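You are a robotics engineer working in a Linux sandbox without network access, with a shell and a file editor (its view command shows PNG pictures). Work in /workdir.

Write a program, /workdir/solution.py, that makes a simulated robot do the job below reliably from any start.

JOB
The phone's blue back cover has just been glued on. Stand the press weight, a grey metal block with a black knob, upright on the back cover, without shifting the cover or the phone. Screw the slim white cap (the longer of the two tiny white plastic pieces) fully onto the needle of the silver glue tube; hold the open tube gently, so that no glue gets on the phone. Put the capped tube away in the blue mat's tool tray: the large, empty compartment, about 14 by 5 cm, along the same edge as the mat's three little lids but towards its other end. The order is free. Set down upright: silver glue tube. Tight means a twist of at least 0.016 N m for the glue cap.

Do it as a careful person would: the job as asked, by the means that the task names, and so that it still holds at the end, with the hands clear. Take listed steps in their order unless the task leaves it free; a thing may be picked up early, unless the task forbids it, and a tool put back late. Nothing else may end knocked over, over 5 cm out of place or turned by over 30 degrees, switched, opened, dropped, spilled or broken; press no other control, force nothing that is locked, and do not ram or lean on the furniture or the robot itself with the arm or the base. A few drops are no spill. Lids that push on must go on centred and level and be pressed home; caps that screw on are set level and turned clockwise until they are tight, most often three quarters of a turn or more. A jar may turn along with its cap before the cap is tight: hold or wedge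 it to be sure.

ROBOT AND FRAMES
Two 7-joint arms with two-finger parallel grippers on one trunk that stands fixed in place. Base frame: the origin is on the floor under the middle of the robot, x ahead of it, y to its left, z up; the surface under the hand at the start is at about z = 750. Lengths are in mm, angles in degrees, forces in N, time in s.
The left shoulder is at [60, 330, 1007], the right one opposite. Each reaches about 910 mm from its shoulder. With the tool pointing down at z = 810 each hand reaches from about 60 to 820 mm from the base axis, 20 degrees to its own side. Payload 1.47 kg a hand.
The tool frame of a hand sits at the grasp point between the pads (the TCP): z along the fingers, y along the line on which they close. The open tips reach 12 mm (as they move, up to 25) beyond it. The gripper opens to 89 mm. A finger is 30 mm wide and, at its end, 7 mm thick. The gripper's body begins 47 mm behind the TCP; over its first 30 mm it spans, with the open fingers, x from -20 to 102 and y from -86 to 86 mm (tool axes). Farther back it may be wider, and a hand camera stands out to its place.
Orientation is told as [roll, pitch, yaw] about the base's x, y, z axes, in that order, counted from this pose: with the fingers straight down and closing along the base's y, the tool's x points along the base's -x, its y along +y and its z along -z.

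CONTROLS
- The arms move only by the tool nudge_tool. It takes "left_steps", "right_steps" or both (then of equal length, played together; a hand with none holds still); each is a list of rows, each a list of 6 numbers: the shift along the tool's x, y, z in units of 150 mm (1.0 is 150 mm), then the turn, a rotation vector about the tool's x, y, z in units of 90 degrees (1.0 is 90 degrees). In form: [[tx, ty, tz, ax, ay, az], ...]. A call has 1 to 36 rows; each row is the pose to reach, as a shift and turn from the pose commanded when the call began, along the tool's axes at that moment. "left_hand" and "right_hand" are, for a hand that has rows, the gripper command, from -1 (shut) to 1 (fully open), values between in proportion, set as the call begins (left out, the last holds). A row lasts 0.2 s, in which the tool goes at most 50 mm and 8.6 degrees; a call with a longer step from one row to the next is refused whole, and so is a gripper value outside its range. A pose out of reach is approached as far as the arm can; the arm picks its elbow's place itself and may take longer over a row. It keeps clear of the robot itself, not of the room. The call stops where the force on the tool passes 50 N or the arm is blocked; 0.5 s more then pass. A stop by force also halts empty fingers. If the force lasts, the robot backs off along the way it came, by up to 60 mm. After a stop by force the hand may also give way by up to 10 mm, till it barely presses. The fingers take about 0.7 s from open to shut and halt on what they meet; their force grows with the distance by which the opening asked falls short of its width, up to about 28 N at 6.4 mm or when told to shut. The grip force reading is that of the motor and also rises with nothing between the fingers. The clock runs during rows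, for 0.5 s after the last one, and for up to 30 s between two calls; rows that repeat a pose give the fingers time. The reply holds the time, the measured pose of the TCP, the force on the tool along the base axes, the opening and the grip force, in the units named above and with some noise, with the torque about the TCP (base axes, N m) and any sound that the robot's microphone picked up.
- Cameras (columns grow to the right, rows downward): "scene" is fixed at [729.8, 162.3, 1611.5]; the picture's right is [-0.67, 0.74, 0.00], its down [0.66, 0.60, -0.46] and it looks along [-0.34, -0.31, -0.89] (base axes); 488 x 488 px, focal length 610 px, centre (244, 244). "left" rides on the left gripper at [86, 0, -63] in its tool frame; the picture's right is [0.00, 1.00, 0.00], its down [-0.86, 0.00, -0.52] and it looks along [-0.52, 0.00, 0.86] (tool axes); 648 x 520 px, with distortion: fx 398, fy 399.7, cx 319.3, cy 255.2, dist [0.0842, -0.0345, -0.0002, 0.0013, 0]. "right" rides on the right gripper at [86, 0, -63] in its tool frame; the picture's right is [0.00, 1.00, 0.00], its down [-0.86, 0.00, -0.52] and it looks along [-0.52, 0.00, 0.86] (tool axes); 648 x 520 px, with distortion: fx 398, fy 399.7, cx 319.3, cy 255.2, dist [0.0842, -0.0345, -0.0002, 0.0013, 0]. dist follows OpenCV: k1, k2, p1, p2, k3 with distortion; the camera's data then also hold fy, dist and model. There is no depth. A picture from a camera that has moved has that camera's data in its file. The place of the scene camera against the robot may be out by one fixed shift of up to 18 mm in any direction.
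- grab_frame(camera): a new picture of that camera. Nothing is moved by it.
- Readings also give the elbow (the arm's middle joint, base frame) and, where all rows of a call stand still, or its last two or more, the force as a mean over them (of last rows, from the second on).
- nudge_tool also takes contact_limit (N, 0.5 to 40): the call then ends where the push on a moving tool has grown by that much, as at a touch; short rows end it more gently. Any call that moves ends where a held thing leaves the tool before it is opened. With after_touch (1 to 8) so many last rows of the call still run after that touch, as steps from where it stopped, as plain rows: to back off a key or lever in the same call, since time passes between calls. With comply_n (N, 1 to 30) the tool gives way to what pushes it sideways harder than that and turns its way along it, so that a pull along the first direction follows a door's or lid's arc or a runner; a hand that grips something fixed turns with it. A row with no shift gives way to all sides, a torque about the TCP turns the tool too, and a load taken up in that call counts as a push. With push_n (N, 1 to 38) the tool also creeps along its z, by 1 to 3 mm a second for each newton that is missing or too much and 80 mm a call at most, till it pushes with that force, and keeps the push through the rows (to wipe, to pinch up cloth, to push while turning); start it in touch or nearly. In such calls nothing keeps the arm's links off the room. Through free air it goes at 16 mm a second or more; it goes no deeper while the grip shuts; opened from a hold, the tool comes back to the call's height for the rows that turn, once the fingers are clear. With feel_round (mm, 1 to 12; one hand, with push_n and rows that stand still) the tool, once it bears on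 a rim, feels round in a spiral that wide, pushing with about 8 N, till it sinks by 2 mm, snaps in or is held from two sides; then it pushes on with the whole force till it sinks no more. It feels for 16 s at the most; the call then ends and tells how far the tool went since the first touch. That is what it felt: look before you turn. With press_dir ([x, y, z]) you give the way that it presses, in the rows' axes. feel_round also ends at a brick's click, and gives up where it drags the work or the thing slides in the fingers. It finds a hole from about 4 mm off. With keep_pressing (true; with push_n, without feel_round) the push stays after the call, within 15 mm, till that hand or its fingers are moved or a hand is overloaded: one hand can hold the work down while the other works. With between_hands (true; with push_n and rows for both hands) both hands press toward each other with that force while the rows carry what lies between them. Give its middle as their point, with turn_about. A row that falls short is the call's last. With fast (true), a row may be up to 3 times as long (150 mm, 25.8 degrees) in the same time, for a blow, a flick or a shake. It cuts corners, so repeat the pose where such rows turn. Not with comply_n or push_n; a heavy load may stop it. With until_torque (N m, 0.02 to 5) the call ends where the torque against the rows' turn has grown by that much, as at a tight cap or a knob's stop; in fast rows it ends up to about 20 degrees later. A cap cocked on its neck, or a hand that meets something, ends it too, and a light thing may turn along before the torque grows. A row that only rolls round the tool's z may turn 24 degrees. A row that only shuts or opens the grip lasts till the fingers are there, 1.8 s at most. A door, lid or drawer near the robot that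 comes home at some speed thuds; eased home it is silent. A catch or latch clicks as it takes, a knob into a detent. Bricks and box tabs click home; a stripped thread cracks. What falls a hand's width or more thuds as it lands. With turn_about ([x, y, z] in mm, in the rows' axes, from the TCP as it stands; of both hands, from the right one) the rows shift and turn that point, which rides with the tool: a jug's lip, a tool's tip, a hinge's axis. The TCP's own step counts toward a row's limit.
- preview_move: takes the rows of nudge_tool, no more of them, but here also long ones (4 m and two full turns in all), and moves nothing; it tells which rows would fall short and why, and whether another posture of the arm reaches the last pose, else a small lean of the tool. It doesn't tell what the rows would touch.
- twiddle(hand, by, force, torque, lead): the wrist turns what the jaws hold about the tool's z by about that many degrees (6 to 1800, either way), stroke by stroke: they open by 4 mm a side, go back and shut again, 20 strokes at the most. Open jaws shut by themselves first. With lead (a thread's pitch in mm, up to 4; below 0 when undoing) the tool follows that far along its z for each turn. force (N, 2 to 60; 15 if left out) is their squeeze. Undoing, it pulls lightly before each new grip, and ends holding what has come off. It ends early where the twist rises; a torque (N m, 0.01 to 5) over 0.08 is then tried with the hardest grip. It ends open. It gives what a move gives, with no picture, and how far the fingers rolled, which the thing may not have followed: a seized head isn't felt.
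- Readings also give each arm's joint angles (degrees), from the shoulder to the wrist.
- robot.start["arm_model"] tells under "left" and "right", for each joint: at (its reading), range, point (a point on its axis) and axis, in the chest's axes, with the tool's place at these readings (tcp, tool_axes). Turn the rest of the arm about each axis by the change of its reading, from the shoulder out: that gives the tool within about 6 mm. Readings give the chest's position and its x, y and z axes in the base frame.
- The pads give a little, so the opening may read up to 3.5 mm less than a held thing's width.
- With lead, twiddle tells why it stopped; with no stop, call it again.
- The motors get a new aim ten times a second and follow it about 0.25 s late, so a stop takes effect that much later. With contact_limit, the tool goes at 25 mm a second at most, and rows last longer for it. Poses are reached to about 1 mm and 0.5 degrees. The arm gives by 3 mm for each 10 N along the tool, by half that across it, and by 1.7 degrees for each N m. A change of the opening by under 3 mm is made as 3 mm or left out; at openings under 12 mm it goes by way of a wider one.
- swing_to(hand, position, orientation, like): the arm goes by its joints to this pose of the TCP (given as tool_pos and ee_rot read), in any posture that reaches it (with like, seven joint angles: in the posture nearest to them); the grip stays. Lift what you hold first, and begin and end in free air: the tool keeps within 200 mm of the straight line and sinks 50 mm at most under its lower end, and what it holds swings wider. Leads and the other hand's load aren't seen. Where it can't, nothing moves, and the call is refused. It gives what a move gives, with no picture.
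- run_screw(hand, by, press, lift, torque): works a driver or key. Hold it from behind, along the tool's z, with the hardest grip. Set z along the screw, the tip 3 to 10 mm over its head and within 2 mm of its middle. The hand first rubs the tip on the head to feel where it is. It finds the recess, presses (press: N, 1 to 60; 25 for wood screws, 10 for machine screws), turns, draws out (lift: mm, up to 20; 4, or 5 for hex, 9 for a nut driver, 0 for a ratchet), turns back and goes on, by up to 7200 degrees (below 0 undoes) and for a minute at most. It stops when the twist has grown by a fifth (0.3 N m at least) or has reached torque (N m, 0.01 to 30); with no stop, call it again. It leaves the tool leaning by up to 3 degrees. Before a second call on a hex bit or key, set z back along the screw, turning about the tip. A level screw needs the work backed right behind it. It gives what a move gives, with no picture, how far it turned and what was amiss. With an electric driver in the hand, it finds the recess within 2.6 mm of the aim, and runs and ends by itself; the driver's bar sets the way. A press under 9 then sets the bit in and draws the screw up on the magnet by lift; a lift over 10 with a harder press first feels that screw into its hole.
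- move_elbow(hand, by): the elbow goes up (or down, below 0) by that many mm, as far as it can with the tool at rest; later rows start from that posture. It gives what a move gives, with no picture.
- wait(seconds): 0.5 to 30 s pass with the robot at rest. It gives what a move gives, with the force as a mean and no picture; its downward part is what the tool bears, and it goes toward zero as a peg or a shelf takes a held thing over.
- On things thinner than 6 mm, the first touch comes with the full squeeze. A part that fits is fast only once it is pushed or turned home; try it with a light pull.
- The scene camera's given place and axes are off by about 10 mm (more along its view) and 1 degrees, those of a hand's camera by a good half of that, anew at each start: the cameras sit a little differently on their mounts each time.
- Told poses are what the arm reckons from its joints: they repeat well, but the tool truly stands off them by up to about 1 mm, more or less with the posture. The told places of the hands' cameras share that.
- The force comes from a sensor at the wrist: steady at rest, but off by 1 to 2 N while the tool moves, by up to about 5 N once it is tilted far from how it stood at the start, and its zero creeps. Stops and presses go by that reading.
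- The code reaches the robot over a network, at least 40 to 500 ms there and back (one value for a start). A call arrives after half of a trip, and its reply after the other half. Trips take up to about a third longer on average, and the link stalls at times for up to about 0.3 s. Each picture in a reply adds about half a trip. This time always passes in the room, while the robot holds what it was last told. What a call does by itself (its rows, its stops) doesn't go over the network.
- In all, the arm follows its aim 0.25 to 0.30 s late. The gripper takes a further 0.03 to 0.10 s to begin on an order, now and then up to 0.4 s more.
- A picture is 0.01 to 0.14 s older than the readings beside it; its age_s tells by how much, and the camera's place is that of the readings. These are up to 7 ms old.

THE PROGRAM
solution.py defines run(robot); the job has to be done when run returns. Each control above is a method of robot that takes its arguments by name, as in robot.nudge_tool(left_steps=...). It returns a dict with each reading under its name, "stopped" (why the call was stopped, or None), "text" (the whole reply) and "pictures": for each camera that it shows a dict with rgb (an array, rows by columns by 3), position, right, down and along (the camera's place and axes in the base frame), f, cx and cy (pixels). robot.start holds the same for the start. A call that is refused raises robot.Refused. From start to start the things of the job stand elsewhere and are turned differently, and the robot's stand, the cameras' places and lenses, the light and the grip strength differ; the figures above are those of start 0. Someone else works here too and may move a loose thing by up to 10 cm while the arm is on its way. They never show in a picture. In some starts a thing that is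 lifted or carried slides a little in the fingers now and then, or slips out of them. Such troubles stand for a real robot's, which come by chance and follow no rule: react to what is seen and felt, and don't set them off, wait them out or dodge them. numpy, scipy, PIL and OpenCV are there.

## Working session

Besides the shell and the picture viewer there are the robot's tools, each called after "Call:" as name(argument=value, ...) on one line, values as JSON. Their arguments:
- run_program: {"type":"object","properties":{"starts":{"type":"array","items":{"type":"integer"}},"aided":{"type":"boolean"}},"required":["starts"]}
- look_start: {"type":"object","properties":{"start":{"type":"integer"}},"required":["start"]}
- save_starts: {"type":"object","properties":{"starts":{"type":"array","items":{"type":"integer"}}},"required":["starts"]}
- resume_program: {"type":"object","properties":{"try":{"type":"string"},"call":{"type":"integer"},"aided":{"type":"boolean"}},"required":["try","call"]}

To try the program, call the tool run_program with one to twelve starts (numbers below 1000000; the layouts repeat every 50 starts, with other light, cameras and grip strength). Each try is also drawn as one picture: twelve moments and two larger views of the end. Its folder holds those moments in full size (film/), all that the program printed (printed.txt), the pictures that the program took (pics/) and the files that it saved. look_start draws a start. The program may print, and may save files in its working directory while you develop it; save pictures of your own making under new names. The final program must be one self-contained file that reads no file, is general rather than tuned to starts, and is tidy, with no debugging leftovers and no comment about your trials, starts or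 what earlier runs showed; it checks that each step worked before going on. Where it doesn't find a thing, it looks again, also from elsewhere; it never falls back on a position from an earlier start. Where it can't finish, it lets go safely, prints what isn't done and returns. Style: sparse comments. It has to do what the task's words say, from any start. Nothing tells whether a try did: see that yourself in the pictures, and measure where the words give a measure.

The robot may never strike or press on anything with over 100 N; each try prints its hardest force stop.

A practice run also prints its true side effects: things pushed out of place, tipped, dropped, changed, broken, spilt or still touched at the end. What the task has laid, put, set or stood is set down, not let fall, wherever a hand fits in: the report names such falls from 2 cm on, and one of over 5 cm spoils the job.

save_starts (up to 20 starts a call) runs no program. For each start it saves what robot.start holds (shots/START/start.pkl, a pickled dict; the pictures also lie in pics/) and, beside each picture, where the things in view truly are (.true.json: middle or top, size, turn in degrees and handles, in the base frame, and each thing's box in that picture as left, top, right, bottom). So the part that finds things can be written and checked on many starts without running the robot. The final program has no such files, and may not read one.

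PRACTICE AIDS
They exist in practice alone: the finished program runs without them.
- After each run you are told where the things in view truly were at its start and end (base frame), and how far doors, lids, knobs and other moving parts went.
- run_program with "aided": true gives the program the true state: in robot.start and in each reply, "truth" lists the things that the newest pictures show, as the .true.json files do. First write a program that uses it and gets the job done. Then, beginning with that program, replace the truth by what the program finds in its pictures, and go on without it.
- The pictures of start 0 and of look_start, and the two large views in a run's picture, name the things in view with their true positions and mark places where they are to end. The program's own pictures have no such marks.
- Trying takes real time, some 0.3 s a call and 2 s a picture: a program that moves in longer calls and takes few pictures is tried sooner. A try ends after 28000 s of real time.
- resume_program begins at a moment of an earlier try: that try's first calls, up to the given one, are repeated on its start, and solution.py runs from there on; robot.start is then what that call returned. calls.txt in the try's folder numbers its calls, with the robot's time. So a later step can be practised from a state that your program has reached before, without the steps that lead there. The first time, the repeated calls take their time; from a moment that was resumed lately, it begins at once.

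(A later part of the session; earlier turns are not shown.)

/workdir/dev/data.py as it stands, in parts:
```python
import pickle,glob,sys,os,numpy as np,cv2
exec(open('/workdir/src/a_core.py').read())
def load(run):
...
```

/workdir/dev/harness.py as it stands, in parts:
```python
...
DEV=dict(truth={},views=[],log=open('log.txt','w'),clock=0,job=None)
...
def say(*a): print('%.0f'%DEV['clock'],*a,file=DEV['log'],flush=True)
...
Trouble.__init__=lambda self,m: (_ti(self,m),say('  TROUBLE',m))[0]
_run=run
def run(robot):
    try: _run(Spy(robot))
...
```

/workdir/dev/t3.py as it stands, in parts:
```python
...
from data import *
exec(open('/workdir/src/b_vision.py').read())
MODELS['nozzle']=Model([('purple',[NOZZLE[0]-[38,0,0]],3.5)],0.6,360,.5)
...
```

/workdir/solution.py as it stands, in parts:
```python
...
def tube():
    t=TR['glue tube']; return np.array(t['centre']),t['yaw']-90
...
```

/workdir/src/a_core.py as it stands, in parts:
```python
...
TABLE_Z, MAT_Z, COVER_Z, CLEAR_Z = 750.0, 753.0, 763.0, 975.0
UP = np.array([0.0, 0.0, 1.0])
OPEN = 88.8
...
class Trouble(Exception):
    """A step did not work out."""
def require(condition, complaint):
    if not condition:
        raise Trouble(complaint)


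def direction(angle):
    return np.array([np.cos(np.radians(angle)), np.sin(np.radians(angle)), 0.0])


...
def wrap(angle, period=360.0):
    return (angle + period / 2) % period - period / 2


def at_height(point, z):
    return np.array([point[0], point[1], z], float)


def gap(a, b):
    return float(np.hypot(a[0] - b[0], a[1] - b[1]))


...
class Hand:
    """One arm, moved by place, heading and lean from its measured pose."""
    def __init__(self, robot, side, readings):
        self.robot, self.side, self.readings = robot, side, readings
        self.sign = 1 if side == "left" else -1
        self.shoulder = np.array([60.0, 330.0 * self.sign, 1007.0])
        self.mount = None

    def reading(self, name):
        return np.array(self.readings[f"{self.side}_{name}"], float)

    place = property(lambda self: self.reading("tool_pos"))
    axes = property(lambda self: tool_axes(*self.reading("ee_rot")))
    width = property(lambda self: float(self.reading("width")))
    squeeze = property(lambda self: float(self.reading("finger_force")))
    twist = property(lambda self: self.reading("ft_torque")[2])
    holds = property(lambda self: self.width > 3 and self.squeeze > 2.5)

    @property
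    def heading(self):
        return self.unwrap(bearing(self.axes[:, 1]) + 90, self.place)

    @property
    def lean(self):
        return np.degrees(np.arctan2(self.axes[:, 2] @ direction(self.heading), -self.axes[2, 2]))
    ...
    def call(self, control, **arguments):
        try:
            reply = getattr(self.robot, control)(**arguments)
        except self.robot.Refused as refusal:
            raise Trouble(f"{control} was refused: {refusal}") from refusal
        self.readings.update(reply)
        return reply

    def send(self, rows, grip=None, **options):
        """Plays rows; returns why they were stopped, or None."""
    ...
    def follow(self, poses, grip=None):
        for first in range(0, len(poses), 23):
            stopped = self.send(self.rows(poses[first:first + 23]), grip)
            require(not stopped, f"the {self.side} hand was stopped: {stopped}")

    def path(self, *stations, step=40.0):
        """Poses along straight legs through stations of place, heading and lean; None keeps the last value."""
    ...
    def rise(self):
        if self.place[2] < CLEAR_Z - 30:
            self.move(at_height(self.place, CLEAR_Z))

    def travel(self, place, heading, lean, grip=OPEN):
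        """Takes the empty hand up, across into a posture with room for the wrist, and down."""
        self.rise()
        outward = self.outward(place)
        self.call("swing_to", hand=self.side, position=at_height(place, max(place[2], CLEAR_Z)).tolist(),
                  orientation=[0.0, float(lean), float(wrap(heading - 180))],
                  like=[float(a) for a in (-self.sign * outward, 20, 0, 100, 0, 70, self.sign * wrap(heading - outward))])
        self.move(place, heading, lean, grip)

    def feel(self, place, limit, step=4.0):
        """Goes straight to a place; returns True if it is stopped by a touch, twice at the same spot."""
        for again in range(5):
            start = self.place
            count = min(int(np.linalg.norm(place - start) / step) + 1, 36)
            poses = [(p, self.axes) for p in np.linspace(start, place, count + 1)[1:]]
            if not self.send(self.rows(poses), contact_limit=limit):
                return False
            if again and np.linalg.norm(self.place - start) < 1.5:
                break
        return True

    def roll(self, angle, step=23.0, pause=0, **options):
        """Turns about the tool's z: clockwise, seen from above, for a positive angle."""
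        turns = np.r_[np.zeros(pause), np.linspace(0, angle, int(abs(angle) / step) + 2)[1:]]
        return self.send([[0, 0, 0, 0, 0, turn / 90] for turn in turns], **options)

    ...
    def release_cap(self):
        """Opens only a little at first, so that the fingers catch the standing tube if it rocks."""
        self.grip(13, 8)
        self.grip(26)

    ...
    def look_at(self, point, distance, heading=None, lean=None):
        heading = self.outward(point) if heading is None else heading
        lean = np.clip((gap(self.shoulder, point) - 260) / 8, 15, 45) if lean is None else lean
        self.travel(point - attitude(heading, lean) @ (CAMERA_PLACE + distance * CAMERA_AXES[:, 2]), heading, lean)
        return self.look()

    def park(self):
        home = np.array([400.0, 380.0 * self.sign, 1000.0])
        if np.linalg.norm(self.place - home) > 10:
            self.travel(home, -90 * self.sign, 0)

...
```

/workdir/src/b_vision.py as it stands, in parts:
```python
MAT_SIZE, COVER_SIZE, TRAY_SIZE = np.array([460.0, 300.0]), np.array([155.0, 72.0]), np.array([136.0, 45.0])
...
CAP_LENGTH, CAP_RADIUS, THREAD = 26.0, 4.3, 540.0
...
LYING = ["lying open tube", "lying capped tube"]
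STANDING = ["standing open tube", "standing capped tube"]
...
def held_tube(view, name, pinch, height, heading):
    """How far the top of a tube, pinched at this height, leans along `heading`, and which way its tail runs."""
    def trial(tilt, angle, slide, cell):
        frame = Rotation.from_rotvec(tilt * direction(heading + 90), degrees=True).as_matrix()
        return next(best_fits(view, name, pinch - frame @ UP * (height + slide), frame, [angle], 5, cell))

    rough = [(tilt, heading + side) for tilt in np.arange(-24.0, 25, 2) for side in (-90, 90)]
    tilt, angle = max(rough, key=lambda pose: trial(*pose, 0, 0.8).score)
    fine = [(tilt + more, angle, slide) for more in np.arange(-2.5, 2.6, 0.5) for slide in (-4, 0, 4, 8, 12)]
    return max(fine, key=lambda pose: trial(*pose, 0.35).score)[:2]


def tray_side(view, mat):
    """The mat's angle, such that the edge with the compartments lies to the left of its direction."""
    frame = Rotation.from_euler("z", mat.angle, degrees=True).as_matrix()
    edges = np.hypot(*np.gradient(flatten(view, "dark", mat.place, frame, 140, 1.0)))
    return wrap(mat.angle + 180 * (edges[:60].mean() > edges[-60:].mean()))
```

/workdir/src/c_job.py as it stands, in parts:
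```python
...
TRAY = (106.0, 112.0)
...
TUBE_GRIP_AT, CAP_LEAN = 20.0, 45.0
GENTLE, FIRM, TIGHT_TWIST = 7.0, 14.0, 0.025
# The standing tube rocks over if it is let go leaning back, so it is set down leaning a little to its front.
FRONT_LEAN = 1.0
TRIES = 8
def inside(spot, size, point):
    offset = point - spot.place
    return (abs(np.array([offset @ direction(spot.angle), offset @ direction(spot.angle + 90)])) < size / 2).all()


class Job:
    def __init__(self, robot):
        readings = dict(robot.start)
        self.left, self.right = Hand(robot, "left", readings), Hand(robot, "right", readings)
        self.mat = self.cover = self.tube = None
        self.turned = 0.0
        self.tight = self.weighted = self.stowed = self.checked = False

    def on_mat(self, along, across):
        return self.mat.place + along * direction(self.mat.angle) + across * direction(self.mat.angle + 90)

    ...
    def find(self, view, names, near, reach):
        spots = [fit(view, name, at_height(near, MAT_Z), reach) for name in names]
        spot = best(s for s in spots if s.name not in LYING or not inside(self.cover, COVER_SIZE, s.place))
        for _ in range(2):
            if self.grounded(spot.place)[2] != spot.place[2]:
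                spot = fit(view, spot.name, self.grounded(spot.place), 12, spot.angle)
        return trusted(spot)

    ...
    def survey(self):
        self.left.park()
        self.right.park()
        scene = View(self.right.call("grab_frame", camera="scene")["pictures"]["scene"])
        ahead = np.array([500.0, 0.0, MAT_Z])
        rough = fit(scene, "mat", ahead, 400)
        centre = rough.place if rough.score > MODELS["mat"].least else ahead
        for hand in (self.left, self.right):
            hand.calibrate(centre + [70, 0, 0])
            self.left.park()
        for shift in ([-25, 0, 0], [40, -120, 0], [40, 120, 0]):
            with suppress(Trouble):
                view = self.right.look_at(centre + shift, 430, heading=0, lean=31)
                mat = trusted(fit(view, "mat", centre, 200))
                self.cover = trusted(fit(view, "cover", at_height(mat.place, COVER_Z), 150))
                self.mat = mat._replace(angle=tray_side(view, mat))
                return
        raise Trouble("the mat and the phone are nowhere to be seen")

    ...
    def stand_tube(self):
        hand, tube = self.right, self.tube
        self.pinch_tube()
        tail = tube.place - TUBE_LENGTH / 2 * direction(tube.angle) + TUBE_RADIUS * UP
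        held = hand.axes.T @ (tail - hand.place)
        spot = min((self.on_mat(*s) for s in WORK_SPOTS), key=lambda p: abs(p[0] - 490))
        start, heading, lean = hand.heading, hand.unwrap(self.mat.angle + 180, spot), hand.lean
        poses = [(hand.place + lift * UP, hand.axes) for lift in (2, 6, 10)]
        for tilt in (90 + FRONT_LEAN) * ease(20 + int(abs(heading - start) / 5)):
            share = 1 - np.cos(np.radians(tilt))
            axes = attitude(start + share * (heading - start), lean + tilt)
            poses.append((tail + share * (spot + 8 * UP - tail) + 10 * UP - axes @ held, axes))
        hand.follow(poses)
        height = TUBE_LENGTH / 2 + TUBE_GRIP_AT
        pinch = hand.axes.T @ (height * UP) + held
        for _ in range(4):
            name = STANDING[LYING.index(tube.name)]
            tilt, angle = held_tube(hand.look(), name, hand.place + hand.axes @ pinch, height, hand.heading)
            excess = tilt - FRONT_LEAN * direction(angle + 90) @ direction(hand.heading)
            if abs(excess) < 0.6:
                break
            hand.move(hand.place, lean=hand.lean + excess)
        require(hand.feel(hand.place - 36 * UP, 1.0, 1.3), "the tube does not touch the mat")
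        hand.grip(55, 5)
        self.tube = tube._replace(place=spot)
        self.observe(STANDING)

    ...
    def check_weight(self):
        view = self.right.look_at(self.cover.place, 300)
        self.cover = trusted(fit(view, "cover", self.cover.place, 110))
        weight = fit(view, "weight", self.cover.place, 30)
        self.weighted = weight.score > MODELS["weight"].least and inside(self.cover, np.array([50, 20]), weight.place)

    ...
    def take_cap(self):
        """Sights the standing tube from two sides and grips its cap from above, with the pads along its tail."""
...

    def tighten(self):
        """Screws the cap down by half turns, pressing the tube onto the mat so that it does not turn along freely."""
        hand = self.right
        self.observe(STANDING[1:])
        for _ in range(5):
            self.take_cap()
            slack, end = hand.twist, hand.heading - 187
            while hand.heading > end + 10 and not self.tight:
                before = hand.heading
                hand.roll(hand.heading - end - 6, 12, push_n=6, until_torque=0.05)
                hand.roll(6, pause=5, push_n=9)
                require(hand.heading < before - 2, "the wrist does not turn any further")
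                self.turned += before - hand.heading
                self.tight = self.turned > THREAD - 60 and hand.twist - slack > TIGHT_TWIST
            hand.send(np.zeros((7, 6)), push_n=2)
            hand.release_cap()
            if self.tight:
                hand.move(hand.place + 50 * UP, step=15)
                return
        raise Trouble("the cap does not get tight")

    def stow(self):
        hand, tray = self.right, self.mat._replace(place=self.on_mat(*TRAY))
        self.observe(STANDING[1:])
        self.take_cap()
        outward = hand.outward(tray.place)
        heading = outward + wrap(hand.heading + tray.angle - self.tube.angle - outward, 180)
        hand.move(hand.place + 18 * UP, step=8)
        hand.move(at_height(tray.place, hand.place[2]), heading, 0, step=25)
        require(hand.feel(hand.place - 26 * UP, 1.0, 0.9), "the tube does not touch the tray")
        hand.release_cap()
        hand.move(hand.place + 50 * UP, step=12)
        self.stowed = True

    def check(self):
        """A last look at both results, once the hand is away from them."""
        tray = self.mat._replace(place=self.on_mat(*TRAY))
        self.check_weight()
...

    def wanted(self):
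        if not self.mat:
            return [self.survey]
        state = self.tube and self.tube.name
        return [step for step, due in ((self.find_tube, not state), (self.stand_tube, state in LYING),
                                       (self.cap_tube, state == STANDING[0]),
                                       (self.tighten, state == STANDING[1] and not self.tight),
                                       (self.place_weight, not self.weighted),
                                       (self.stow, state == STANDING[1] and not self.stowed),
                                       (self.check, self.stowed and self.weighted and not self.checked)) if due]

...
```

```bash
cd /workdir && cat > dev/ed.py <<'E'
def sub(path,old,new):
    s=open(path).read(); assert s.count(old)==1,(path,old[:60],s.count(old)); open(path,'w').write(s.replace(old,new))
def between(path,a,b,new):
    s=open(path).read(); i=s.index(a); j=s.index(b,i); open(path,'w').write(s[:i]+new+s[j:])
A,B,C='/workdir/src/a_core.py','/workdir/src/b_vision.py','/workdir/src/c_job.py'
E
python3 - <<'E'
import sys; sys.path.insert(0,'/workdir/dev')
from ed import *
between(A,'    def travel(self','    def feel(self','''    def swing(self, place, heading, lean):
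        """Goes by the joints, into a posture with room for the wrist."""
        outward = self.outward(place)
        self.call("swing_to", hand=self.side, position=place.tolist(), orientation=[0.0, float(lean), float(wrap(heading - 180))],
                  like=[float(a) for a in (-self.sign * outward, 20, 0, 100, 0, 70, self.sign * wrap(heading - outward))])

    def travel(self, place, heading, lean, grip=OPEN):
        """Takes the empty hand up, across and down; by way of its home if there is no direct way."""
        above = at_height(place, max(place[2], CLEAR_Z))
        self.rise()
        try:
            self.swing(above, heading, lean)
        except Trouble:
            self.swing(self.home, -90 * self.sign, 0)
            self.swing(above, heading, lean)
        self.move(place, heading, lean, grip)

''')
sub(A,'''        home = np.array([400.0, 380.0 * self.sign, 1000.0])
        if np.linalg.norm(self.place - home) > 10:
            self.travel(home, -90 * self.sign, 0)''','''        if np.linalg.norm(self.place - self.home) > 10:
            self.travel(self.home, -90 * self.sign, 0)''')
sub(A,'''        self.mount = None
''','''        self.home = np.array([400.0, 380.0 * self.sign, 1000.0])
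        self.mount = None
''')
sub(A,'(gap(self.shoulder, point) - 260) / 8','(gap(self.shoulder, point) - 260) / 14')
sub(A,'''    twist = property(lambda self: self.reading("ft_torque")[2])
''','')
sub(B,'''    return max(fine, key=lambda pose: trial(*pose, 0.35).score)[:2]''','''    tilt, angle, _ = max(fine, key=lambda pose: trial(*pose, 0.35).score)
    return tilt - 0.6, angle''')
sub(B,'np.arange(-2.5, 2.6, 0.5)','np.arange(-2.4, 2.5, 0.4)')
sub(C,'GENTLE, FIRM, TIGHT_TWIST = 7.0, 14.0, 0.025','GENTLE, FIRM, TIGHT_TWIST = 7.0, 14.0, 0.05')
sub(C,'FRONT_LEAN = 1.0','FRONT_LEAN = 0.8')
sub(C,'(90 + FRONT_LEAN) * ease','90.5 * ease')
sub(C,'''        self.mat = self.cover = self.tube = None
        self.turned = 0.0
        self.tight = self.weighted = self.stowed = self.checked = False
''','''        self.mat = self.tray = self.cover = self.tube = None
        self.turned = 0.0
        self.tight = self.weighted = self.checked = False

    @property
    def stowed(self):
        return bool(self.tube) and self.tube.name == STANDING[1] and inside(self.tray, TRAY_SIZE, self.tube.place)
''')
sub(C,'''                self.mat = mat._replace(angle=tray_side(view, mat))
''','''                self.mat = mat._replace(angle=tray_side(view, mat))
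                self.tray = self.mat._replace(place=self.on_mat(*TRAY))
''')
between(C,'    def tighten(self','    def wanted(self','''    def tighten(self):
        """Screws the cap down by half turns, pressing the tube onto the mat so that it does not turn along freely."""
        hand = self.right
        for _ in range(5):
            self.take_cap()
            end = hand.heading - (180 if self.turned + 180 < THREAD - 40 else 225)
            for _ in range(6):
                before = hand.heading
                stopped = hand.roll(before - end, 12, pause=4, push_n=7, until_torque=TIGHT_TWIST)
                self.turned += before - hand.heading
                self.tight = bool(stopped) and self.turned > THREAD
                if self.tight or hand.heading < end + 5:
                    break
            hand.send(np.zeros((7, 6)), push_n=2)
            hand.release_cap()
            if self.tight:
                return
        raise Trouble("the cap does not get tight")

    def stow(self):
        hand, tray = self.right, self.tray
        self.take_cap()
        outward = hand.outward(tray.place)
        heading = outward + wrap(hand.heading + tray.angle - self.tube.angle - outward, 180)
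        hand.move(hand.place + 18 * UP, step=8)
        hand.move(at_height(tray.place, hand.place[2]), heading, 0, step=25)
        require(hand.feel(hand.place - 26 * UP, 1.0, 0.9), "the tube does not touch the tray")
        hand.release_cap()
        self.tube = self.tube._replace(place=tray.place)

    def check(self):
        """A last look at both results, once the hand is away from them."""
        self.check_weight()
        self.tube = self.find(self.right.look_at(self.tray.place, 280), LYING + STANDING, self.tray.place, 60)
        self.checked = self.stowed and self.weighted

''')
sub(A,'''        if self.place[2] < CLEAR_Z - 30:
            self.move(at_height(self.place, CLEAR_Z))
''','''        if self.place[2] < CLEAR_Z - 30:
            self.follow(self.path((self.place + 30 * UP, None, None), step=12) + self.path(
                (at_height(self.place, CLEAR_Z), None, None)))
''') if False else None
# harness: optional forced mishaps
s=open('/workdir/dev/harness.py').read()
s=s.replace("_run=run\n",'''FORCE=[]
_grip=Hand.grip
def grip(self,width,*a):
    if width==55 and 'front' in FORCE: FORCE.remove('front'); self.move(self.place+5*direction(self.heading+180)); say('  FORCED front')
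    elif width==55 and 'back' in FORCE: FORCE.remove('back'); self.move(self.place+18*direction(self.heading),step=6); say('  FORCED back')
    return _grip(self,width,*a)
Hand.grip=grip
_move=Hand.move
def move(self,place,*a,**k):
    J=DEV['job']
    if 'drop' in FORCE and J and J.tight and self.holds and self.width<12 and gap(place,J.tray.place)<1:
        FORCE.remove('drop'); _move(self,self.place+np.random.default_rng(int(DEV['clock'])).uniform(0.2,0.9)*(place-self.place),*a,**k); self.grip(30); say('  FORCED drop'); raise Trouble('forced')
    return _move(self,place,*a,**k)
Hand.move=move
_run=run
''')
open('/workdir/dev/harness.py','w').write(s)
E
cat > dev/build.sh <<'E'
cd /workdir; cat src/a_core.py src/b_vision.py src/c_job.py > final.py
if [ "$1" = final ]; then cp final.py solution.py; else cat final.py dev/harness.py > solution.py; for f in "$@"; do echo "FORCE.append('$f')" >> solution.py; done; fi; python3 -m py_compile solution.py && wc -l solution.py
E
cat > dev/lg.sh <<'E'
# usage: lg.sh RUN [pattern]
cd /workdir; for d in runs/$1_start*; do echo "== $d"; grep -E "${2:-STEP|TROUBLE|REFUSED|FORCED|tilt|roll|END|!!|Traceback}" $d/log.txt | awk '{ if ($2=="STEP") {printf "[%s %s] ", $1, $3; n=1} else { if (n) print ""; n=0; print substr($0,1,125)} }'; done
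E
bash dev/build.sh front drop
```

```text
889 solution.py
```

Call:
run_program(starts=[2,3,4], aided=true)

```text
start 2: the program ran to its end; ended at 439 s after 264 calls; force stops 0; side effects: none; picture: runs/045_start2/film.png
truly, at the start (base frame, mm): press weight middle [659.0, -167.0, 776.0], turned -76.0 degrees; phone back cover middle [434.0, 25.0, 762.0], turned -90.0 degrees; glue tube middle [451.0, -112.0, 766.0], turned 171.0 degrees; mat tool tray top [572.0, -137.0, 753.0], turned -90.0 degrees; screwdriver swivel cap middle [405.0, -286.0, 759.0], turned to 0.0 degrees (shut 0.0, open 360.0); precision screwdriver middle [470.0, -297.0, 757.0], turned 81.0 degrees; glue cap middle [433.0, 139.0, 757.0], turned -175.0 degrees; sensor ribbon middle [412.0, -18.0, 762.0]; dispensing tip middle [543.0, 151.0, 756.0], turned -144.0 degrees; silicone repair mat middle [460.0, -31.0, 754.0], turned -90.0 degrees; metal opening pick middle [535.0, 105.0, 755.0], turned -90.0 degrees; holder thumb screw middle [496.0, 282.0, 772.0], turned to 0.0 degrees (shut 0.0, open 360.0); opened phone middle [434.0, 25.0, 757.0], turned -83.0 degrees; stained wipe middle [408.0, 271.0, 754.0], its own corners [[413.0, 239.0, 750.0], [407.0, 232.0, 751.0], [400.0, 239.0, 752.0], [400.0, 248.0, 753.0]], 31% lying open; left mat lid middle [585.0, 158.0, 759.0], turned to -0.0 degrees (shut 0.0, open 150.0); middle mat lid middle [585.0, 116.0, 759.0], turned to -0.0 degrees (shut 0.0, open 150.0)
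truly, at the end (base frame, mm): press weight middle [434.0, 28.0, 788.0], turned -81.0 degrees; phone back cover middle [434.0, 25.0, 762.0], turned -90.0 degrees; glue tube middle [574.0, -135.0, 806.0], turned -91.0 degrees; mat tool tray top [573.0, -137.0, 753.0], turned -90.0 degrees; paste jar lid middle [373.0, 300.0, 769.0], turned -90.0 degrees; solder paste jar middle [373.0, 300.0, 760.0], turned -90.0 degrees; screwdriver swivel cap middle [405.0, -286.0, 759.0], turned to 0.0 degrees (shut 0.0, open 360.0); precision screwdriver middle [470.0, -297.0, 757.0], turned 81.0 degrees; stained wipe middle [408.0, 271.0, 754.0], its own corners [[413.0, 239.0, 750.0], [407.0, 232.0, 751.0], [400.0, 239.0, 752.0], [400.0, 248.0, 753.0]], 31% lying open; battery charger middle [483.0, -497.0, 758.0], turned -90.0 degrees; charger switch middle [456.0, -549.0, 769.0], slid to 0.0 (shut 0.0, open 10.0); circuit board holder middle [539.0, 275.0, 760.0], turned -102.0 degrees; glue cap middle [574.0, -135.0, 850.0], turned 179.0 degrees; spare battery middle [600.0, -495.0, 752.0], turned -87.0 degrees; dispensing tip middle [543.0, 151.0, 756.0], turned -144.0 degrees; left mat lid middle [585.0, 158.0, 759.0], turned to -0.0 degrees (shut 0.0, open 150.0)
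truly, parts that move: screwdriver swivel cap turns from 0 (shut) to 360 (open) degrees: 0 at the start, 0 to 0 on the way, 0 at the end; holder thumb screw turns from 0 (shut) to 360 (open) degrees: 0 at the start, 0 to 0 on the way, 0 at the end; left mat lid turns from 0 (shut) to 150 (open) degrees: -0 at the start, -0 to -0 on the way, -0 at the end; middle mat lid turns from 0 (shut) to 150 (open) degrees: -0 at the start, -0 to -0 on the way, -0 at the end; stripper switch slides from 0 (shut) to 8 (open) mm: 0 at the start, 0 to 0 on the way, 0 at the end; holder backstop slides from 0 (shut) to 20 (open) mm: 0 at the start, 0 to 0 on the way, 0 at the end; sprung holder jaw slides from 0 (shut) to 24 (open) mm: -0 at the start, -0 to -0 on the way, -0 at the end; charger switch slides from 0 (shut) to 10 (open) mm: 0 at the start, 0 to 0 on the way, 0 at the end
stand_tube: the lying open tube is not where it was looked for
stand_tube: the standing open tube is not where it was looked for
stand_tube: the right hand lost what it held
stow: forced

start 3: the program ran to its end; ended at 421 s after 258 calls; force stops 0; side effects: none; picture: runs/045_start3/film.png
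truly, at the start (base frame, mm): press weight middle [820.0, -4.0, 776.0], turned -93.0 degrees; phone back cover middle [434.0, 75.0, 762.0], turned -90.0 degrees; glue tube middle [451.0, -62.0, 766.0], turned 171.0 degrees; mat tool tray top [572.0, -87.0, 753.0], turned -90.0 degrees; glue cap middle [433.0, 189.0, 757.0], turned -175.0 degrees; holder thumb screw middle [496.0, 332.0, 772.0], turned to 0.0 degrees (shut 0.0, open 360.0); dispensing tip middle [543.0, 201.0, 756.0], turned -144.0 degrees; paste jar lid middle [373.0, 350.0, 769.0], turned -90.0 degrees; opened phone middle [434.0, 75.0, 757.0], turned -83.0 degrees; stained wipe middle [408.0, 321.0, 754.0], its own corners [[413.0, 289.0, 750.0], [407.0, 282.0, 751.0], [400.0, 289.0, 752.0], [400.0, 298.0, 753.0]], 31% lying open; metal opening pick middle [535.0, 155.0, 755.0], turned -90.0 degrees; holder backstop middle [496.0, 332.0, 760.0], slid to 0.0 (shut 0.0, open 20.0); screwdriver swivel cap middle [405.0, -236.0, 759.0], turned to 0.0 degrees (shut 0.0, open 360.0); solder paste jar middle [373.0, 350.0, 760.0], turned -90.0 degrees; sensor ribbon middle [412.0, 32.0, 762.0]; precision screwdriver middle [470.0, -247.0, 757.0], turned 81.0 degrees
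truly, at the end (base frame, mm): press weight middle [433.0, 75.0, 788.0], turned -85.0 degrees; phone back cover middle [434.0, 75.0, 762.0], turned -90.0 degrees; glue tube middle [573.0, -87.0, 806.0], turned -89.0 degrees; mat tool tray top [573.0, -87.0, 753.0], turned -90.0 degrees; paste jar lid middle [373.0, 350.0, 769.0], turned -90.0 degrees; solder paste jar middle [373.0, 350.0, 760.0], turned -90.0 degrees; stained wipe middle [408.0, 321.0, 754.0], its own corners [[413.0, 289.0, 750.0], [407.0, 282.0, 751.0], [400.0, 289.0, 752.0], [400.0, 298.0, 753.0]], 31% lying open; battery charger middle [483.0, -447.0, 758.0], turned -90.0 degrees; charger switch middle [456.0, -499.0, 769.0], slid to 0.0 (shut 0.0, open 10.0); screwdriver swivel cap middle [405.0, -236.0, 759.0], turned to 0.0 degrees (shut 0.0, open 360.0); precision screwdriver middle [470.0, -247.0, 757.0], turned 81.0 degrees; sprung holder jaw middle [542.0, 322.0, 762.0], slid to -0.0 (shut 0.0, open 24.0); circuit board holder middle [539.0, 325.0, 760.0], turned -102.0 degrees; glue stripper motor middle [601.0, 416.0, 774.0], turned 22.0 degrees; holder side jaw middle [593.0, 325.0, 762.0], slid to 0.0 (shut 0.0, open 16.0); stripper rod middle [628.0, 349.0, 773.0], turned to 0.0 degrees (shut 0.0, open 360.0)
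truly, parts that move: holder thumb screw turns from 0 (shut) to 360 (open) degrees: 0 at the start, 0 to 0 on the way, 0 at the end; holder backstop slides from 0 (shut) to 20 (open) mm: 0 at the start, 0 to 0 on the way, 0 at the end; screwdriver swivel cap turns from 0 (shut) to 360 (open) degrees: 0 at the start, 0 to 0 on the way, 0 at the end; stripper switch slides from 0 (shut) to 8 (open) mm: 0 at the start, 0 to 0 on the way, 0 at the end; sprung holder jaw slides from 0 (shut) to 24 (open) mm: -0 at the start, -0 to -0 on the way, -0 at the end; holder side jaw slides from 0 (shut) to 16 (open) mm: 0 at the start, 0 to 0 on the way, 0 at the end; stripper rod turns from 0 (shut) to 360 (open) degrees: 0 at the start, 0 to 0 on the way, 0 at the end; charger switch slides from 0 (shut) to 10 (open) mm: 0 at the start, 0 to 0 on the way, 0 at the end
stand_tube: the standing open tube is not where it was looked for
stow: forced

start 4: the program ran to its end; ended at 390 s after 232 calls; force stops 0; side effects: none; picture: runs/045_start4/film.png
truly, at the start (base frame, mm): press weight middle [757.0, 54.0, 776.0], turned 80.0 degrees; phone back cover middle [534.0, 25.0, 762.0], turned -90.0 degrees; glue tube middle [551.0, -112.0, 766.0], turned 171.0 degrees; mat tool tray top [672.0, -137.0, 753.0], turned -90.0 degrees; screwdriver swivel cap middle [505.0, -286.0, 759.0], turned to 0.0 degrees (shut 0.0, open 360.0); sensor ribbon middle [512.0, -18.0, 762.0]; paste jar lid middle [473.0, 300.0, 769.0], turned -90.0 degrees; solder paste jar middle [473.0, 300.0, 760.0], turned -90.0 degrees; precision screwdriver middle [570.0, -297.0, 757.0], turned 81.0 degrees; glue cap middle [533.0, 139.0, 757.0], turned -175.0 degrees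; stained wipe middle [508.0, 271.0, 754.0], its own corners [[513.0, 239.0, 750.0], [507.0, 232.0, 751.0], [500.0, 239.0, 752.0], [500.0, 248.0, 753.0]], 31% lying open; silicone repair mat middle [560.0, -31.0, 754.0], turned -90.0 degrees; opened phone middle [534.0, 25.0, 757.0], turned -83.0 degrees; holder thumb screw middle [596.0, 282.0, 772.0], turned to 0.0 degrees (shut 0.0, open 360.0); holder backstop middle [596.0, 282.0, 760.0], slid to 0.0 (shut 0.0, open 20.0); dispensing tip middle [643.0, 151.0, 756.0], turned -144.0 degrees
truly, at the end (base frame, mm): press weight middle [532.0, 27.0, 788.0], turned 88.0 degrees; phone back cover middle [533.0, 25.0, 762.0], turned -91.0 degrees; glue tube middle [672.0, -139.0, 806.0], turned 89.0 degrees; mat tool tray top [673.0, -137.0, 753.0], turned -90.0 degrees; paste jar lid middle [473.0, 300.0, 769.0], turned -90.0 degrees; solder paste jar middle [473.0, 300.0, 760.0], turned -90.0 degrees; screwdriver swivel cap middle [505.0, -286.0, 759.0], turned to 0.0 degrees (shut 0.0, open 360.0); stained wipe middle [508.0, 271.0, 754.0], its own corners [[513.0, 239.0, 750.0], [507.0, 232.0, 751.0], [500.0, 239.0, 752.0], [500.0, 248.0, 753.0]], 31% lying open; purple wire middle [406.0, 421.0, 713.0]; temperature dial middle [477.0, 584.0, 801.0], turned to 0.0 degrees (shut 0.0, open 240.0); precision screwdriver middle [570.0, -297.0, 757.0], turned 81.0 degrees; battery charger middle [583.0, -497.0, 758.0], turned -90.0 degrees; charger switch middle [556.0, -549.0, 769.0], slid to 0.0 (shut 0.0, open 10.0); blue wire middle [411.0, 559.0, 706.0]; orange wire middle [398.0, 551.0, 695.0]; sprung holder jaw middle [642.0, 272.0, 762.0], slid to -0.0 (shut 0.0, open 24.0)
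truly, parts that move: screwdriver swivel cap turns from 0 (shut) to 360 (open) degrees: 0 at the start, 0 to 0 on the way, 0 at the end; holder thumb screw turns from 0 (shut) to 360 (open) degrees: 0 at the start, 0 to 0 on the way, 0 at the end; holder backstop slides from 0 (shut) to 20 (open) mm: 0 at the start, 0 to 0 on the way, 0 at the end; temperature dial turns from 0 (shut) to 240 (open) degrees: 0 at the start, 0 to 0 on the way, 0 at the end; right mat lid turns from 0 (shut) to 150 (open) degrees: -0 at the start, -0 to -0 on the way, -0 at the end; middle mat lid turns from 0 (shut) to 150 (open) degrees: -0 at the start, -0 to -0 on the way, -0 at the end; left mat lid turns from 0 (shut) to 150 (open) degrees: -0 at the start, -0 to -0 on the way, -0 at the end; sprung holder jaw slides from 0 (shut) to 24 (open) mm: -0 at the start, -0 to -0 on the way, -0 at the end
place_weight: the weight has been moved
stow: forced
```

```bash
cd /workdir && bash dev/lg.sh 045
```

```text
== runs/045_start2
[0 survey] [28 find_tube] [37 stand_tube] 
43   TROUBLE the lying open tube is not where it was looked for
[47 find_tube] [55 stand_tube] 
75   tilt [ -1.  179.9] [497, -174, 822] y180 t0
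83   FORCED front
90   TROUBLE the standing open tube is not where it was looked for
[94 find_tube] [104 stand_tube] 
120   TROUBLE the right hand lost what it held
[124 find_tube] [133 stand_tube] 
160   tilt [-13.4   1.7] [496, -170, 823] y0 t13
164   tilt [1.  1.6] [497, -175, 818] y0 t1
[181 cap_tube] [240 tighten] 
261   roll 180 False r [ 499.8 -174.   872. ] h-5 l0 w8.4 g27.4 F[-0.4  0.6  5.6] Tz0.01 turned 0
287   roll 180 False r [ 501.2 -173.   871.8] h-5 l0 w8.4 g27.9 F[0.  0.1 5.8] Tz0.01 turned 180
314   roll 225 True r [ 502.3 -172.1  871.7] h-14 l0 w8.4 g28.1 F[-0.3  0.2  0.2] Tz-0.01 turned 360
[320 place_weight] [362 stow] 
384   FORCED drop
384   TROUBLE forced
[386 find_tube] [395 stow] [424 check] 
439 END [434, 28, 788] y-81 t1 [434, 25, 762] y-90 t1 [574, -135, 806] y-91 t0 [574, -135, 850] y179 t0
== runs/045_start3
[0 survey] [28 find_tube] [36 stand_tube] 
57   tilt [ -0.6 180.2] [495, -127, 823] y-180 t0
65   FORCED front
72   TROUBLE the standing open tube is not where it was looked for
[76 find_tube] [84 stand_tube] 
113   tilt [-11.8   1.4] [495, -122, 822] y1 t12
116   tilt [0.6 1.4] [496, -127, 818] y1 t1
[132 cap_tube] [183 tighten] 
202   roll 180 False r [ 498.5 -125.2  872.2] h0 l0 w8.0 g28.2 F[-1.2 -0.3  7.8] Tz0.01 turned 0
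226   roll 180 False r [ 498.6 -123.6  872.1] h-0 l0 w8.0 g27.7 F[-1.4  0.6  6.2] Tz0.01 turned 180
250   roll 225 True r [ 501.7 -122.3  872.3] h-15 l-0 w8.0 g27.8 F[-0.4 -0.1  1.2] Tz0.00 turned 359
[255 place_weight] [301 stow] 
321   FORCED drop
321   TROUBLE forced
[323 find_tube] [332 stand_tube] 
354   tilt [-12.2   1. ] [493, -124, 828] y1 t14
357   tilt [0.6 0.8] [494, -128, 824] y1 t1
[374 stow] [406 check] 
421 END [433, 75, 788] y-85 t1 [434, 75, 762] y-90 t1 [573, -87, 806] y-89 t0 [573, -87, 850] y-179 t0
== runs/045_start4
[0 survey] [28 find_tube] [37 stand_tube] 
55   tilt [  0.2 180. ] [509, -178, 824] y-180 t0
58   tilt [ -2.2 180.1] [509, -177, 825] y-180 t1
61   tilt [  1. 180.] [509, -178, 824] y-180 t1
64   tilt [ -2.6 180.1] [509, -178, 825] y-180 t2
73   FORCED front
[80 cap_tube] [142 tighten] 
162   roll 180 False r [ 509.4 -182.2  872.6] h-7 l0 w8.4 g28.2 F[-1.   0.3  6.5] Tz0.00 turned 0
190   roll 180 False r [ 511.3 -182.9  872.6] h-7 l0 w8.4 g27.5 F[-0.5  0.   6.5] Tz0.02 turned 180
216   roll 225 True r [ 511.  -182.2  871.2] h-18 l0 w8.4 g27.7 F[-0.1  0.5  0.7] Tz0.01 turned 359
[222 place_weight] 
247   TROUBLE the weight has been moved
[256 place_weight] [308 stow] 
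331   FORCED drop
331   TROUBLE forced
[334 find_tube] [343 stow] [373 check] 
390 END [532, 27, 788] y88 t1 [533, 25, 762] y-91 t1 [672, -139, 806] y89 t0 [672, -139, 850] y179 t0
```

```bash
cd /workdir; ls; cat dev/build.sh; wc -l src/*.py; cat src/a_core.py
```

```text
__pycache__
dev
final.py
pics
runs
shots
solution.py
src
start0
cd /workdir; cat src/a_core.py src/b_vision.py src/c_job.py > final.py
if [ "$1" = final ]; then cp final.py solution.py; else cat final.py dev/harness.py > solution.py; for f in "$@"; do echo "FORCE.append('$f')" >> solution.py; done; fi; python3 -m py_compile solution.py && wc -l solution.py
  310 src/a_core.py
  162 src/b_vision.py
  342 src/c_job.py
  814 total
"""Caps the glue tube, stands it in the mat's tool tray and stands the press weight on the phone's back cover."""
from collections import Counter, namedtuple
from contextlib import suppress

import cv2
import numpy as np
from scipy.ndimage import map_coordinates
from scipy.optimize import least_squares
from scipy.spatial.transform import Rotation

TABLE_Z, MAT_Z, COVER_Z, CLEAR_Z = 750.0, 753.0, 763.0, 975.0
UP = np.array([0.0, 0.0, 1.0])
OPEN = 88.8
FINGER_TIP, FINGER_HALF_WIDTH = 24.0, 15.0
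HAND_BOXES = np.array([[[-15, -30, -47], [15, 30, 24]], [[-22, -86, -85], [45, 86, -47]],
                       [[45, -45, -100], [105, 45, -47]], [[-50, -50, -330], [50, 50, -85]]])
CAMERA_PLACE = np.array([86.0, 0.0, -63.3])
CAMERA_AXES = np.array([[0, 1, 0], [-0.856, 0, -0.517], [-0.517, 0, 0.856]]).T

Spot = namedtuple("Spot", "name place angle score")


class Trouble(Exception):
    """A step did not work out."""


def require(condition, complaint):
    if not condition:
        raise Trouble(complaint)


def direction(angle):
    return np.array([np.cos(np.radians(angle)), np.sin(np.radians(angle)), 0.0])


def bearing(vector):
    return np.degrees(np.arctan2(vector[1], vector[0]))


def wrap(angle, period=360.0):
    return (angle + period / 2) % period - period / 2


def at_height(point, z):
    return np.array([point[0], point[1], z], float)


def gap(a, b):
    return float(np.hypot(a[0] - b[0], a[1] - b[1]))


def tool_axes(roll, pitch, yaw):
    return Rotation.from_euler("xyz", [roll, pitch, yaw], degrees=True).as_matrix() @ np.diag([-1.0, 1.0, -1.0])


def attitude(heading, lean):
    """Tool axes with the camera towards `heading` and the fingers leaning that way by `lean`."""
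    return tool_axes(0, lean, heading - 180)


def fingers_below(lean):
    """How far the fingers' lowest corner lies under the TCP."""
    return FINGER_TIP * np.cos(np.radians(lean)) + FINGER_HALF_WIDTH * abs(np.sin(np.radians(lean)))


def clearance(poses, points):
    """The least distance between the points and the hand in these poses."""
    local = np.array([(points - place) @ axes for place, axes in poses])[..., None, :]
    return np.linalg.norm(local - local.clip(HAND_BOXES[:, 0], HAND_BOXES[:, 1]), axis=-1).min()


def ease(count):
    return (1 - np.cos(np.pi * np.arange(1, count + 1) / count)) / 2


class View:
    """A picture with the pose and lens of its camera."""

    def __init__(self, picture, origin=None, axes=None):
        self.rgb = np.asarray(picture["rgb"])
        self.origin = np.array(picture["position"], float) if origin is None else origin
        self.axes = np.array([picture[k] for k in ("right", "down", "along")]).T if axes is None else axes
        self.focal = np.array([picture["f"], picture.get("fy", picture["f"])])
        self.centre = np.array([picture["cx"], picture["cy"]])
        self.dist = picture.get("dist", [0.0] * 5)
        self.features = {}

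    def project(self, points):
        local = (points - self.origin) @ self.axes
        x, y = np.moveaxis(local[..., :2] / np.maximum(local[..., 2:], 1.0), -1, 0)
        k1, k2, p1, p2, k3 = self.dist
        r2 = np.minimum(x * x + y * y, 1.5)
        scale = 1 + r2 * (k1 + r2 * (k2 + r2 * k3))
        bent = [x * scale + 2 * p1 * x * y + p2 * (r2 + 2 * x * x), y * scale + p1 * (r2 + 2 * y * y) + 2 * p2 * x * y]
        return np.stack(bent, -1) * self.focal + self.centre


# Outline of a fully open finger in the tool frame: tip, back, pad's end, pad's far edge.
FINGER_EDGES = np.array([[[15.2, 47.0, 9.8], [15.2, 50.1, 9.8]], [[15.2, 51.5, 7.8], [15.2, 51.5, -6.2]],
                         [[-11, 44.3, 10.5], [10, 44.3, 10.5]], [[-14.7, 44.3, 6.5], [-14.7, 44.3, -19.5]]])


def fit_mount(picture):
    """The hand camera's true place and axes in the tool frame, from how the open fingers appear."""
    def mount(error):
        return CAMERA_PLACE + error[:3], CAMERA_AXES @ Rotation.from_rotvec(error[3:], degrees=True).as_matrix()

    nominal = View(picture, CAMERA_PLACE, CAMERA_AXES)
    edges = np.concatenate([FINGER_EDGES, FINGER_EDGES * [1, -1, 1]])
    points = np.linspace(edges[:, 0], edges[:, 1], 10, axis=1).reshape(-1, 3)
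    ends = nominal.project(edges)
    normals = (ends[:, 1] - ends[:, 0])[:, ::-1] * [1, -1]
    inside = nominal.project(np.array([[0, 47, -8.0]] * 4 + [[0, -47, -8.0]] * 4))
    normals *= (np.sign(((ends[:, 0] - inside) * normals).sum(1)) / np.linalg.norm(normals, axis=1))[:, None]
    normals = np.repeat(normals, 10, axis=0)
    light = cv2.GaussianBlur(nominal.rgb.max(2).astype(np.float32), (0, 0), 0.7)

    def sample(pixels, order):
        return map_coordinates(light, [pixels[..., 1], pixels[..., 0]], order=order, mode="nearest", prefilter=False)

    shifts = np.stack(np.meshgrid(*[np.arange(-21, 22, 1.5)] * 3), -1).reshape(-1, 3)
    pixels = nominal.project(points - shifts[:, None])
    contrast = np.log((sample(pixels + 3.5 * normals, 0) + 15) / (sample(pixels - 3.5 * normals, 0) + 15))
    error = np.r_[shifts[contrast.clip(-0.3, 0.5).mean(1).argmax()], 0, 0, 0]
    for reach in (6, 3):
        steps = np.arange(-reach, reach, 0.1)
        pixels = View(picture, *mount(error)).project(points)
        slope = np.gradient(sample(pixels[:, None] + normals[:, None] * steps[:, None], 3), axis=1)
        seen, clear = pixels + normals * steps[slope.argmax(1)][:, None], slope.max(1) > 0.5

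        def misfit(trial):
            off = ((View(picture, *mount(trial)).project(points) - seen) * normals).sum(1)
            return np.r_[off * clear / 0.5, trial[3:] / 0.3]

        fit = least_squares(misfit, error, loss="cauchy")
        error = fit.x
    return mount(error) if (clear & (abs(fit.fun[:-3]) < 2)).mean() > 0.55 else None


class Hand:
    """One arm, moved by place, heading and lean from its measured pose."""

    def __init__(self, robot, side, readings):
        self.robot, self.side, self.readings = robot, side, readings
        self.sign = 1 if side == "left" else -1
        self.shoulder = np.array([60.0, 330.0 * self.sign, 1007.0])
        self.home = np.array([400.0, 380.0 * self.sign, 1000.0])
        self.mount = None

    def reading(self, name):
        return np.array(self.readings[f"{self.side}_{name}"], float)

    place = property(lambda self: self.reading("tool_pos"))
    axes = property(lambda self: tool_axes(*self.reading("ee_rot")))
    width = property(lambda self: float(self.reading("width")))
    squeeze = property(lambda self: float(self.reading("finger_force")))
    holds = property(lambda self: self.width > 3 and self.squeeze > 2.5)

    @property
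    def heading(self):
        return self.unwrap(bearing(self.axes[:, 1]) + 90, self.place)

    @property
    def lean(self):
        return np.degrees(np.arctan2(self.axes[:, 2] @ direction(self.heading), -self.axes[2, 2]))

    def outward(self, place):
        return bearing(place - self.shoulder)

    def unwrap(self, heading, place):
        """The same heading, counted from the middle of the wrist's range."""
        return self.outward(place) + wrap(heading - self.outward(place))

    def call(self, control, **arguments):
        try:
            reply = getattr(self.robot, control)(**arguments)
        except self.robot.Refused as refusal:
            raise Trouble(f"{control} was refused: {refusal}") from refusal
        self.readings.update(reply)
        return reply

    def send(self, rows, grip=None, **options):
        """Plays rows; returns why they were stopped, or None."""
        options[f"{self.side}_steps"] = np.array(rows, float).tolist()
        if grip is not None:
            options[f"{self.side}_hand"] = float(np.clip(2 * grip / OPEN - 1, -1, 1))
        reply = self.call("nudge_tool", **options)
        if "out of reach" in reply["text"]:
            # Makes the pose that was reached the commanded one again.
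            self.call("swing_to", hand=self.side, position=(self.place + 5 * UP).tolist(),
                      orientation=self.reading("ee_rot").tolist(), like=self.reading("joint angles").tolist())
            raise Trouble(f"a pose is out of the {self.side} arm's reach")
        require("left the tool" not in (reply["stopped"] or ""), f"the {self.side} hand lost what it held")
        return reply["stopped"]

    def rows(self, poses):
        place, axes = self.place, self.axes
        return [np.r_[axes.T @ (p - place) / 150, Rotation.from_matrix(axes.T @ a).as_rotvec(degrees=True) / 90]
                for p, a in poses]

    def reaches(self, poses):
        rows = np.array(self.rows(poses[::-1][::len(poses) // 30 + 1][::-1])).tolist()
        return "fall short" not in self.call("preview_move", **{f"{self.side}_steps": rows})["text"]

    def follow(self, poses, grip=None):
        for first in range(0, len(poses), 23):
            stopped = self.send(self.rows(poses[first:first + 23]), grip)
            require(not stopped, f"the {self.side} hand was stopped: {stopped}")

    def path(self, *stations, step=40.0):
        """Poses along straight legs through stations of place, heading and lean; None keeps the last value."""
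        start, poses = np.r_[self.place, self.heading, self.lean], []
        for place, heading, lean in stations:
            end = np.r_[place, start[3] if heading is None else self.unwrap(heading, place), start[4] if lean is None else lean]
            change = end - start
            count = int(1.6 * max(np.linalg.norm(change[:3]) / step, np.linalg.norm(change[3:]) / 7.5)) + 1
            poses += [(pose[:3], attitude(*pose[3:])) for pose in start + change * ease(count)[:, None]]
            start = end
        return poses

    def move(self, place, heading=None, lean=None, grip=None, step=40.0):
        self.follow(self.path((place, heading, lean), step=step), grip)

    def settle(self, place, heading=None, lean=None):
        for _ in range(4):
            self.move(place, heading, lean, step=10)
            if gap(self.place, place) < 0.4:
                return

    def rise(self):
        if self.place[2] < CLEAR_Z - 30:
            self.move(at_height(self.place, CLEAR_Z))

    def swing(self, place, heading, lean):
        """Goes by the joints, into a posture with room for the wrist."""
        outward = self.outward(place)
        self.call("swing_to", hand=self.side, position=place.tolist(), orientation=[0.0, float(lean), float(wrap(heading - 180))],
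                  like=[float(a) for a in (-self.sign * outward, 20, 0, 100, 0, 70, self.sign * wrap(heading - outward))])

    def travel(self, place, heading, lean, grip=OPEN):
        """Takes the empty hand up, across and down; by way of its home if there is no direct way."""
        above = at_height(place, max(place[2], CLEAR_Z))
        self.rise()
        try:
            self.swing(above, heading, lean)
        except Trouble:
            self.swing(self.home, -90 * self.sign, 0)
            self.swing(above, heading, lean)
        self.move(place, heading, lean, grip)

    def feel(self, place, limit, step=4.0):
        """Goes straight to a place; returns True if it is stopped by a touch, twice at the same spot."""
        for again in range(5):
            start = self.place
            count = min(int(np.linalg.norm(place - start) / step) + 1, 36)
            poses = [(p, self.axes) for p in np.linspace(start, place, count + 1)[1:]]
            if not self.send(self.rows(poses), contact_limit=limit):
                return False
            if again and np.linalg.norm(self.place - start) < 1.5:
                break
        return True

    def roll(self, angle, step=23.0, pause=0, **options):
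        """Turns about the tool's z: clockwise, seen from above, for a positive angle."""
        turns = np.r_[np.zeros(pause), np.linspace(0, angle, int(abs(angle) / step) + 2)[1:]]
        return self.send([[0, 0, 0, 0, 0, turn / 90] for turn in turns], **options)

    def grip(self, width, rows=2):
        self.send(np.zeros((rows, 6)), width)

    def release_cap(self):
        """Opens only a little at first, so that the fingers catch the standing tube if it rocks."""
        self.grip(13, 8)
        self.grip(26)

    def let_go(self):
        """Sets down what it still holds, and withdraws."""
        if self.holds:
            with suppress(Trouble):
                self.move(self.place + 8 * UP, step=8)
                self.feel(self.place - 140 * UP, 1.5)
        if self.place[2] < CLEAR_Z - 30:
            self.grip(self.width + 18)
            self.rise()

    def picture(self):
        return self.call("grab_frame", camera=self.side)["pictures"][self.side]

    def look(self):
        return View(self.picture(), self.place + self.axes @ self.mount[0], self.axes @ self.mount[1])

    def look_at(self, point, distance, heading=None, lean=None):
        heading = self.outward(point) if heading is None else heading
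        lean = np.clip((gap(self.shoulder, point) - 260) / 14, 15, 45) if lean is None else lean
        self.travel(point - attitude(heading, lean) @ (CAMERA_PLACE + distance * CAMERA_AXES[:, 2]), heading, lean)
        return self.look()

    def park(self):
        if np.linalg.norm(self.place - self.home) > 10:
            self.travel(self.home, -90 * self.sign, 0)

    def calibrate(self, backdrop):
        """Finds how the camera sits on the hand, with the fingers seen against a bright backdrop."""
        for shift in ([0, 0, -30], [-40, 30, 0], [30, -40, -50], [70, 0, 0]):
            with suppress(Trouble):
                self.travel(at_height(backdrop, CLEAR_Z) + shift, 0, 50)
                self.mount = fit_mount(self.picture())
            if self.mount:
                return
        raise Trouble(f"the {self.side} camera does not show the fingers clearly")
```

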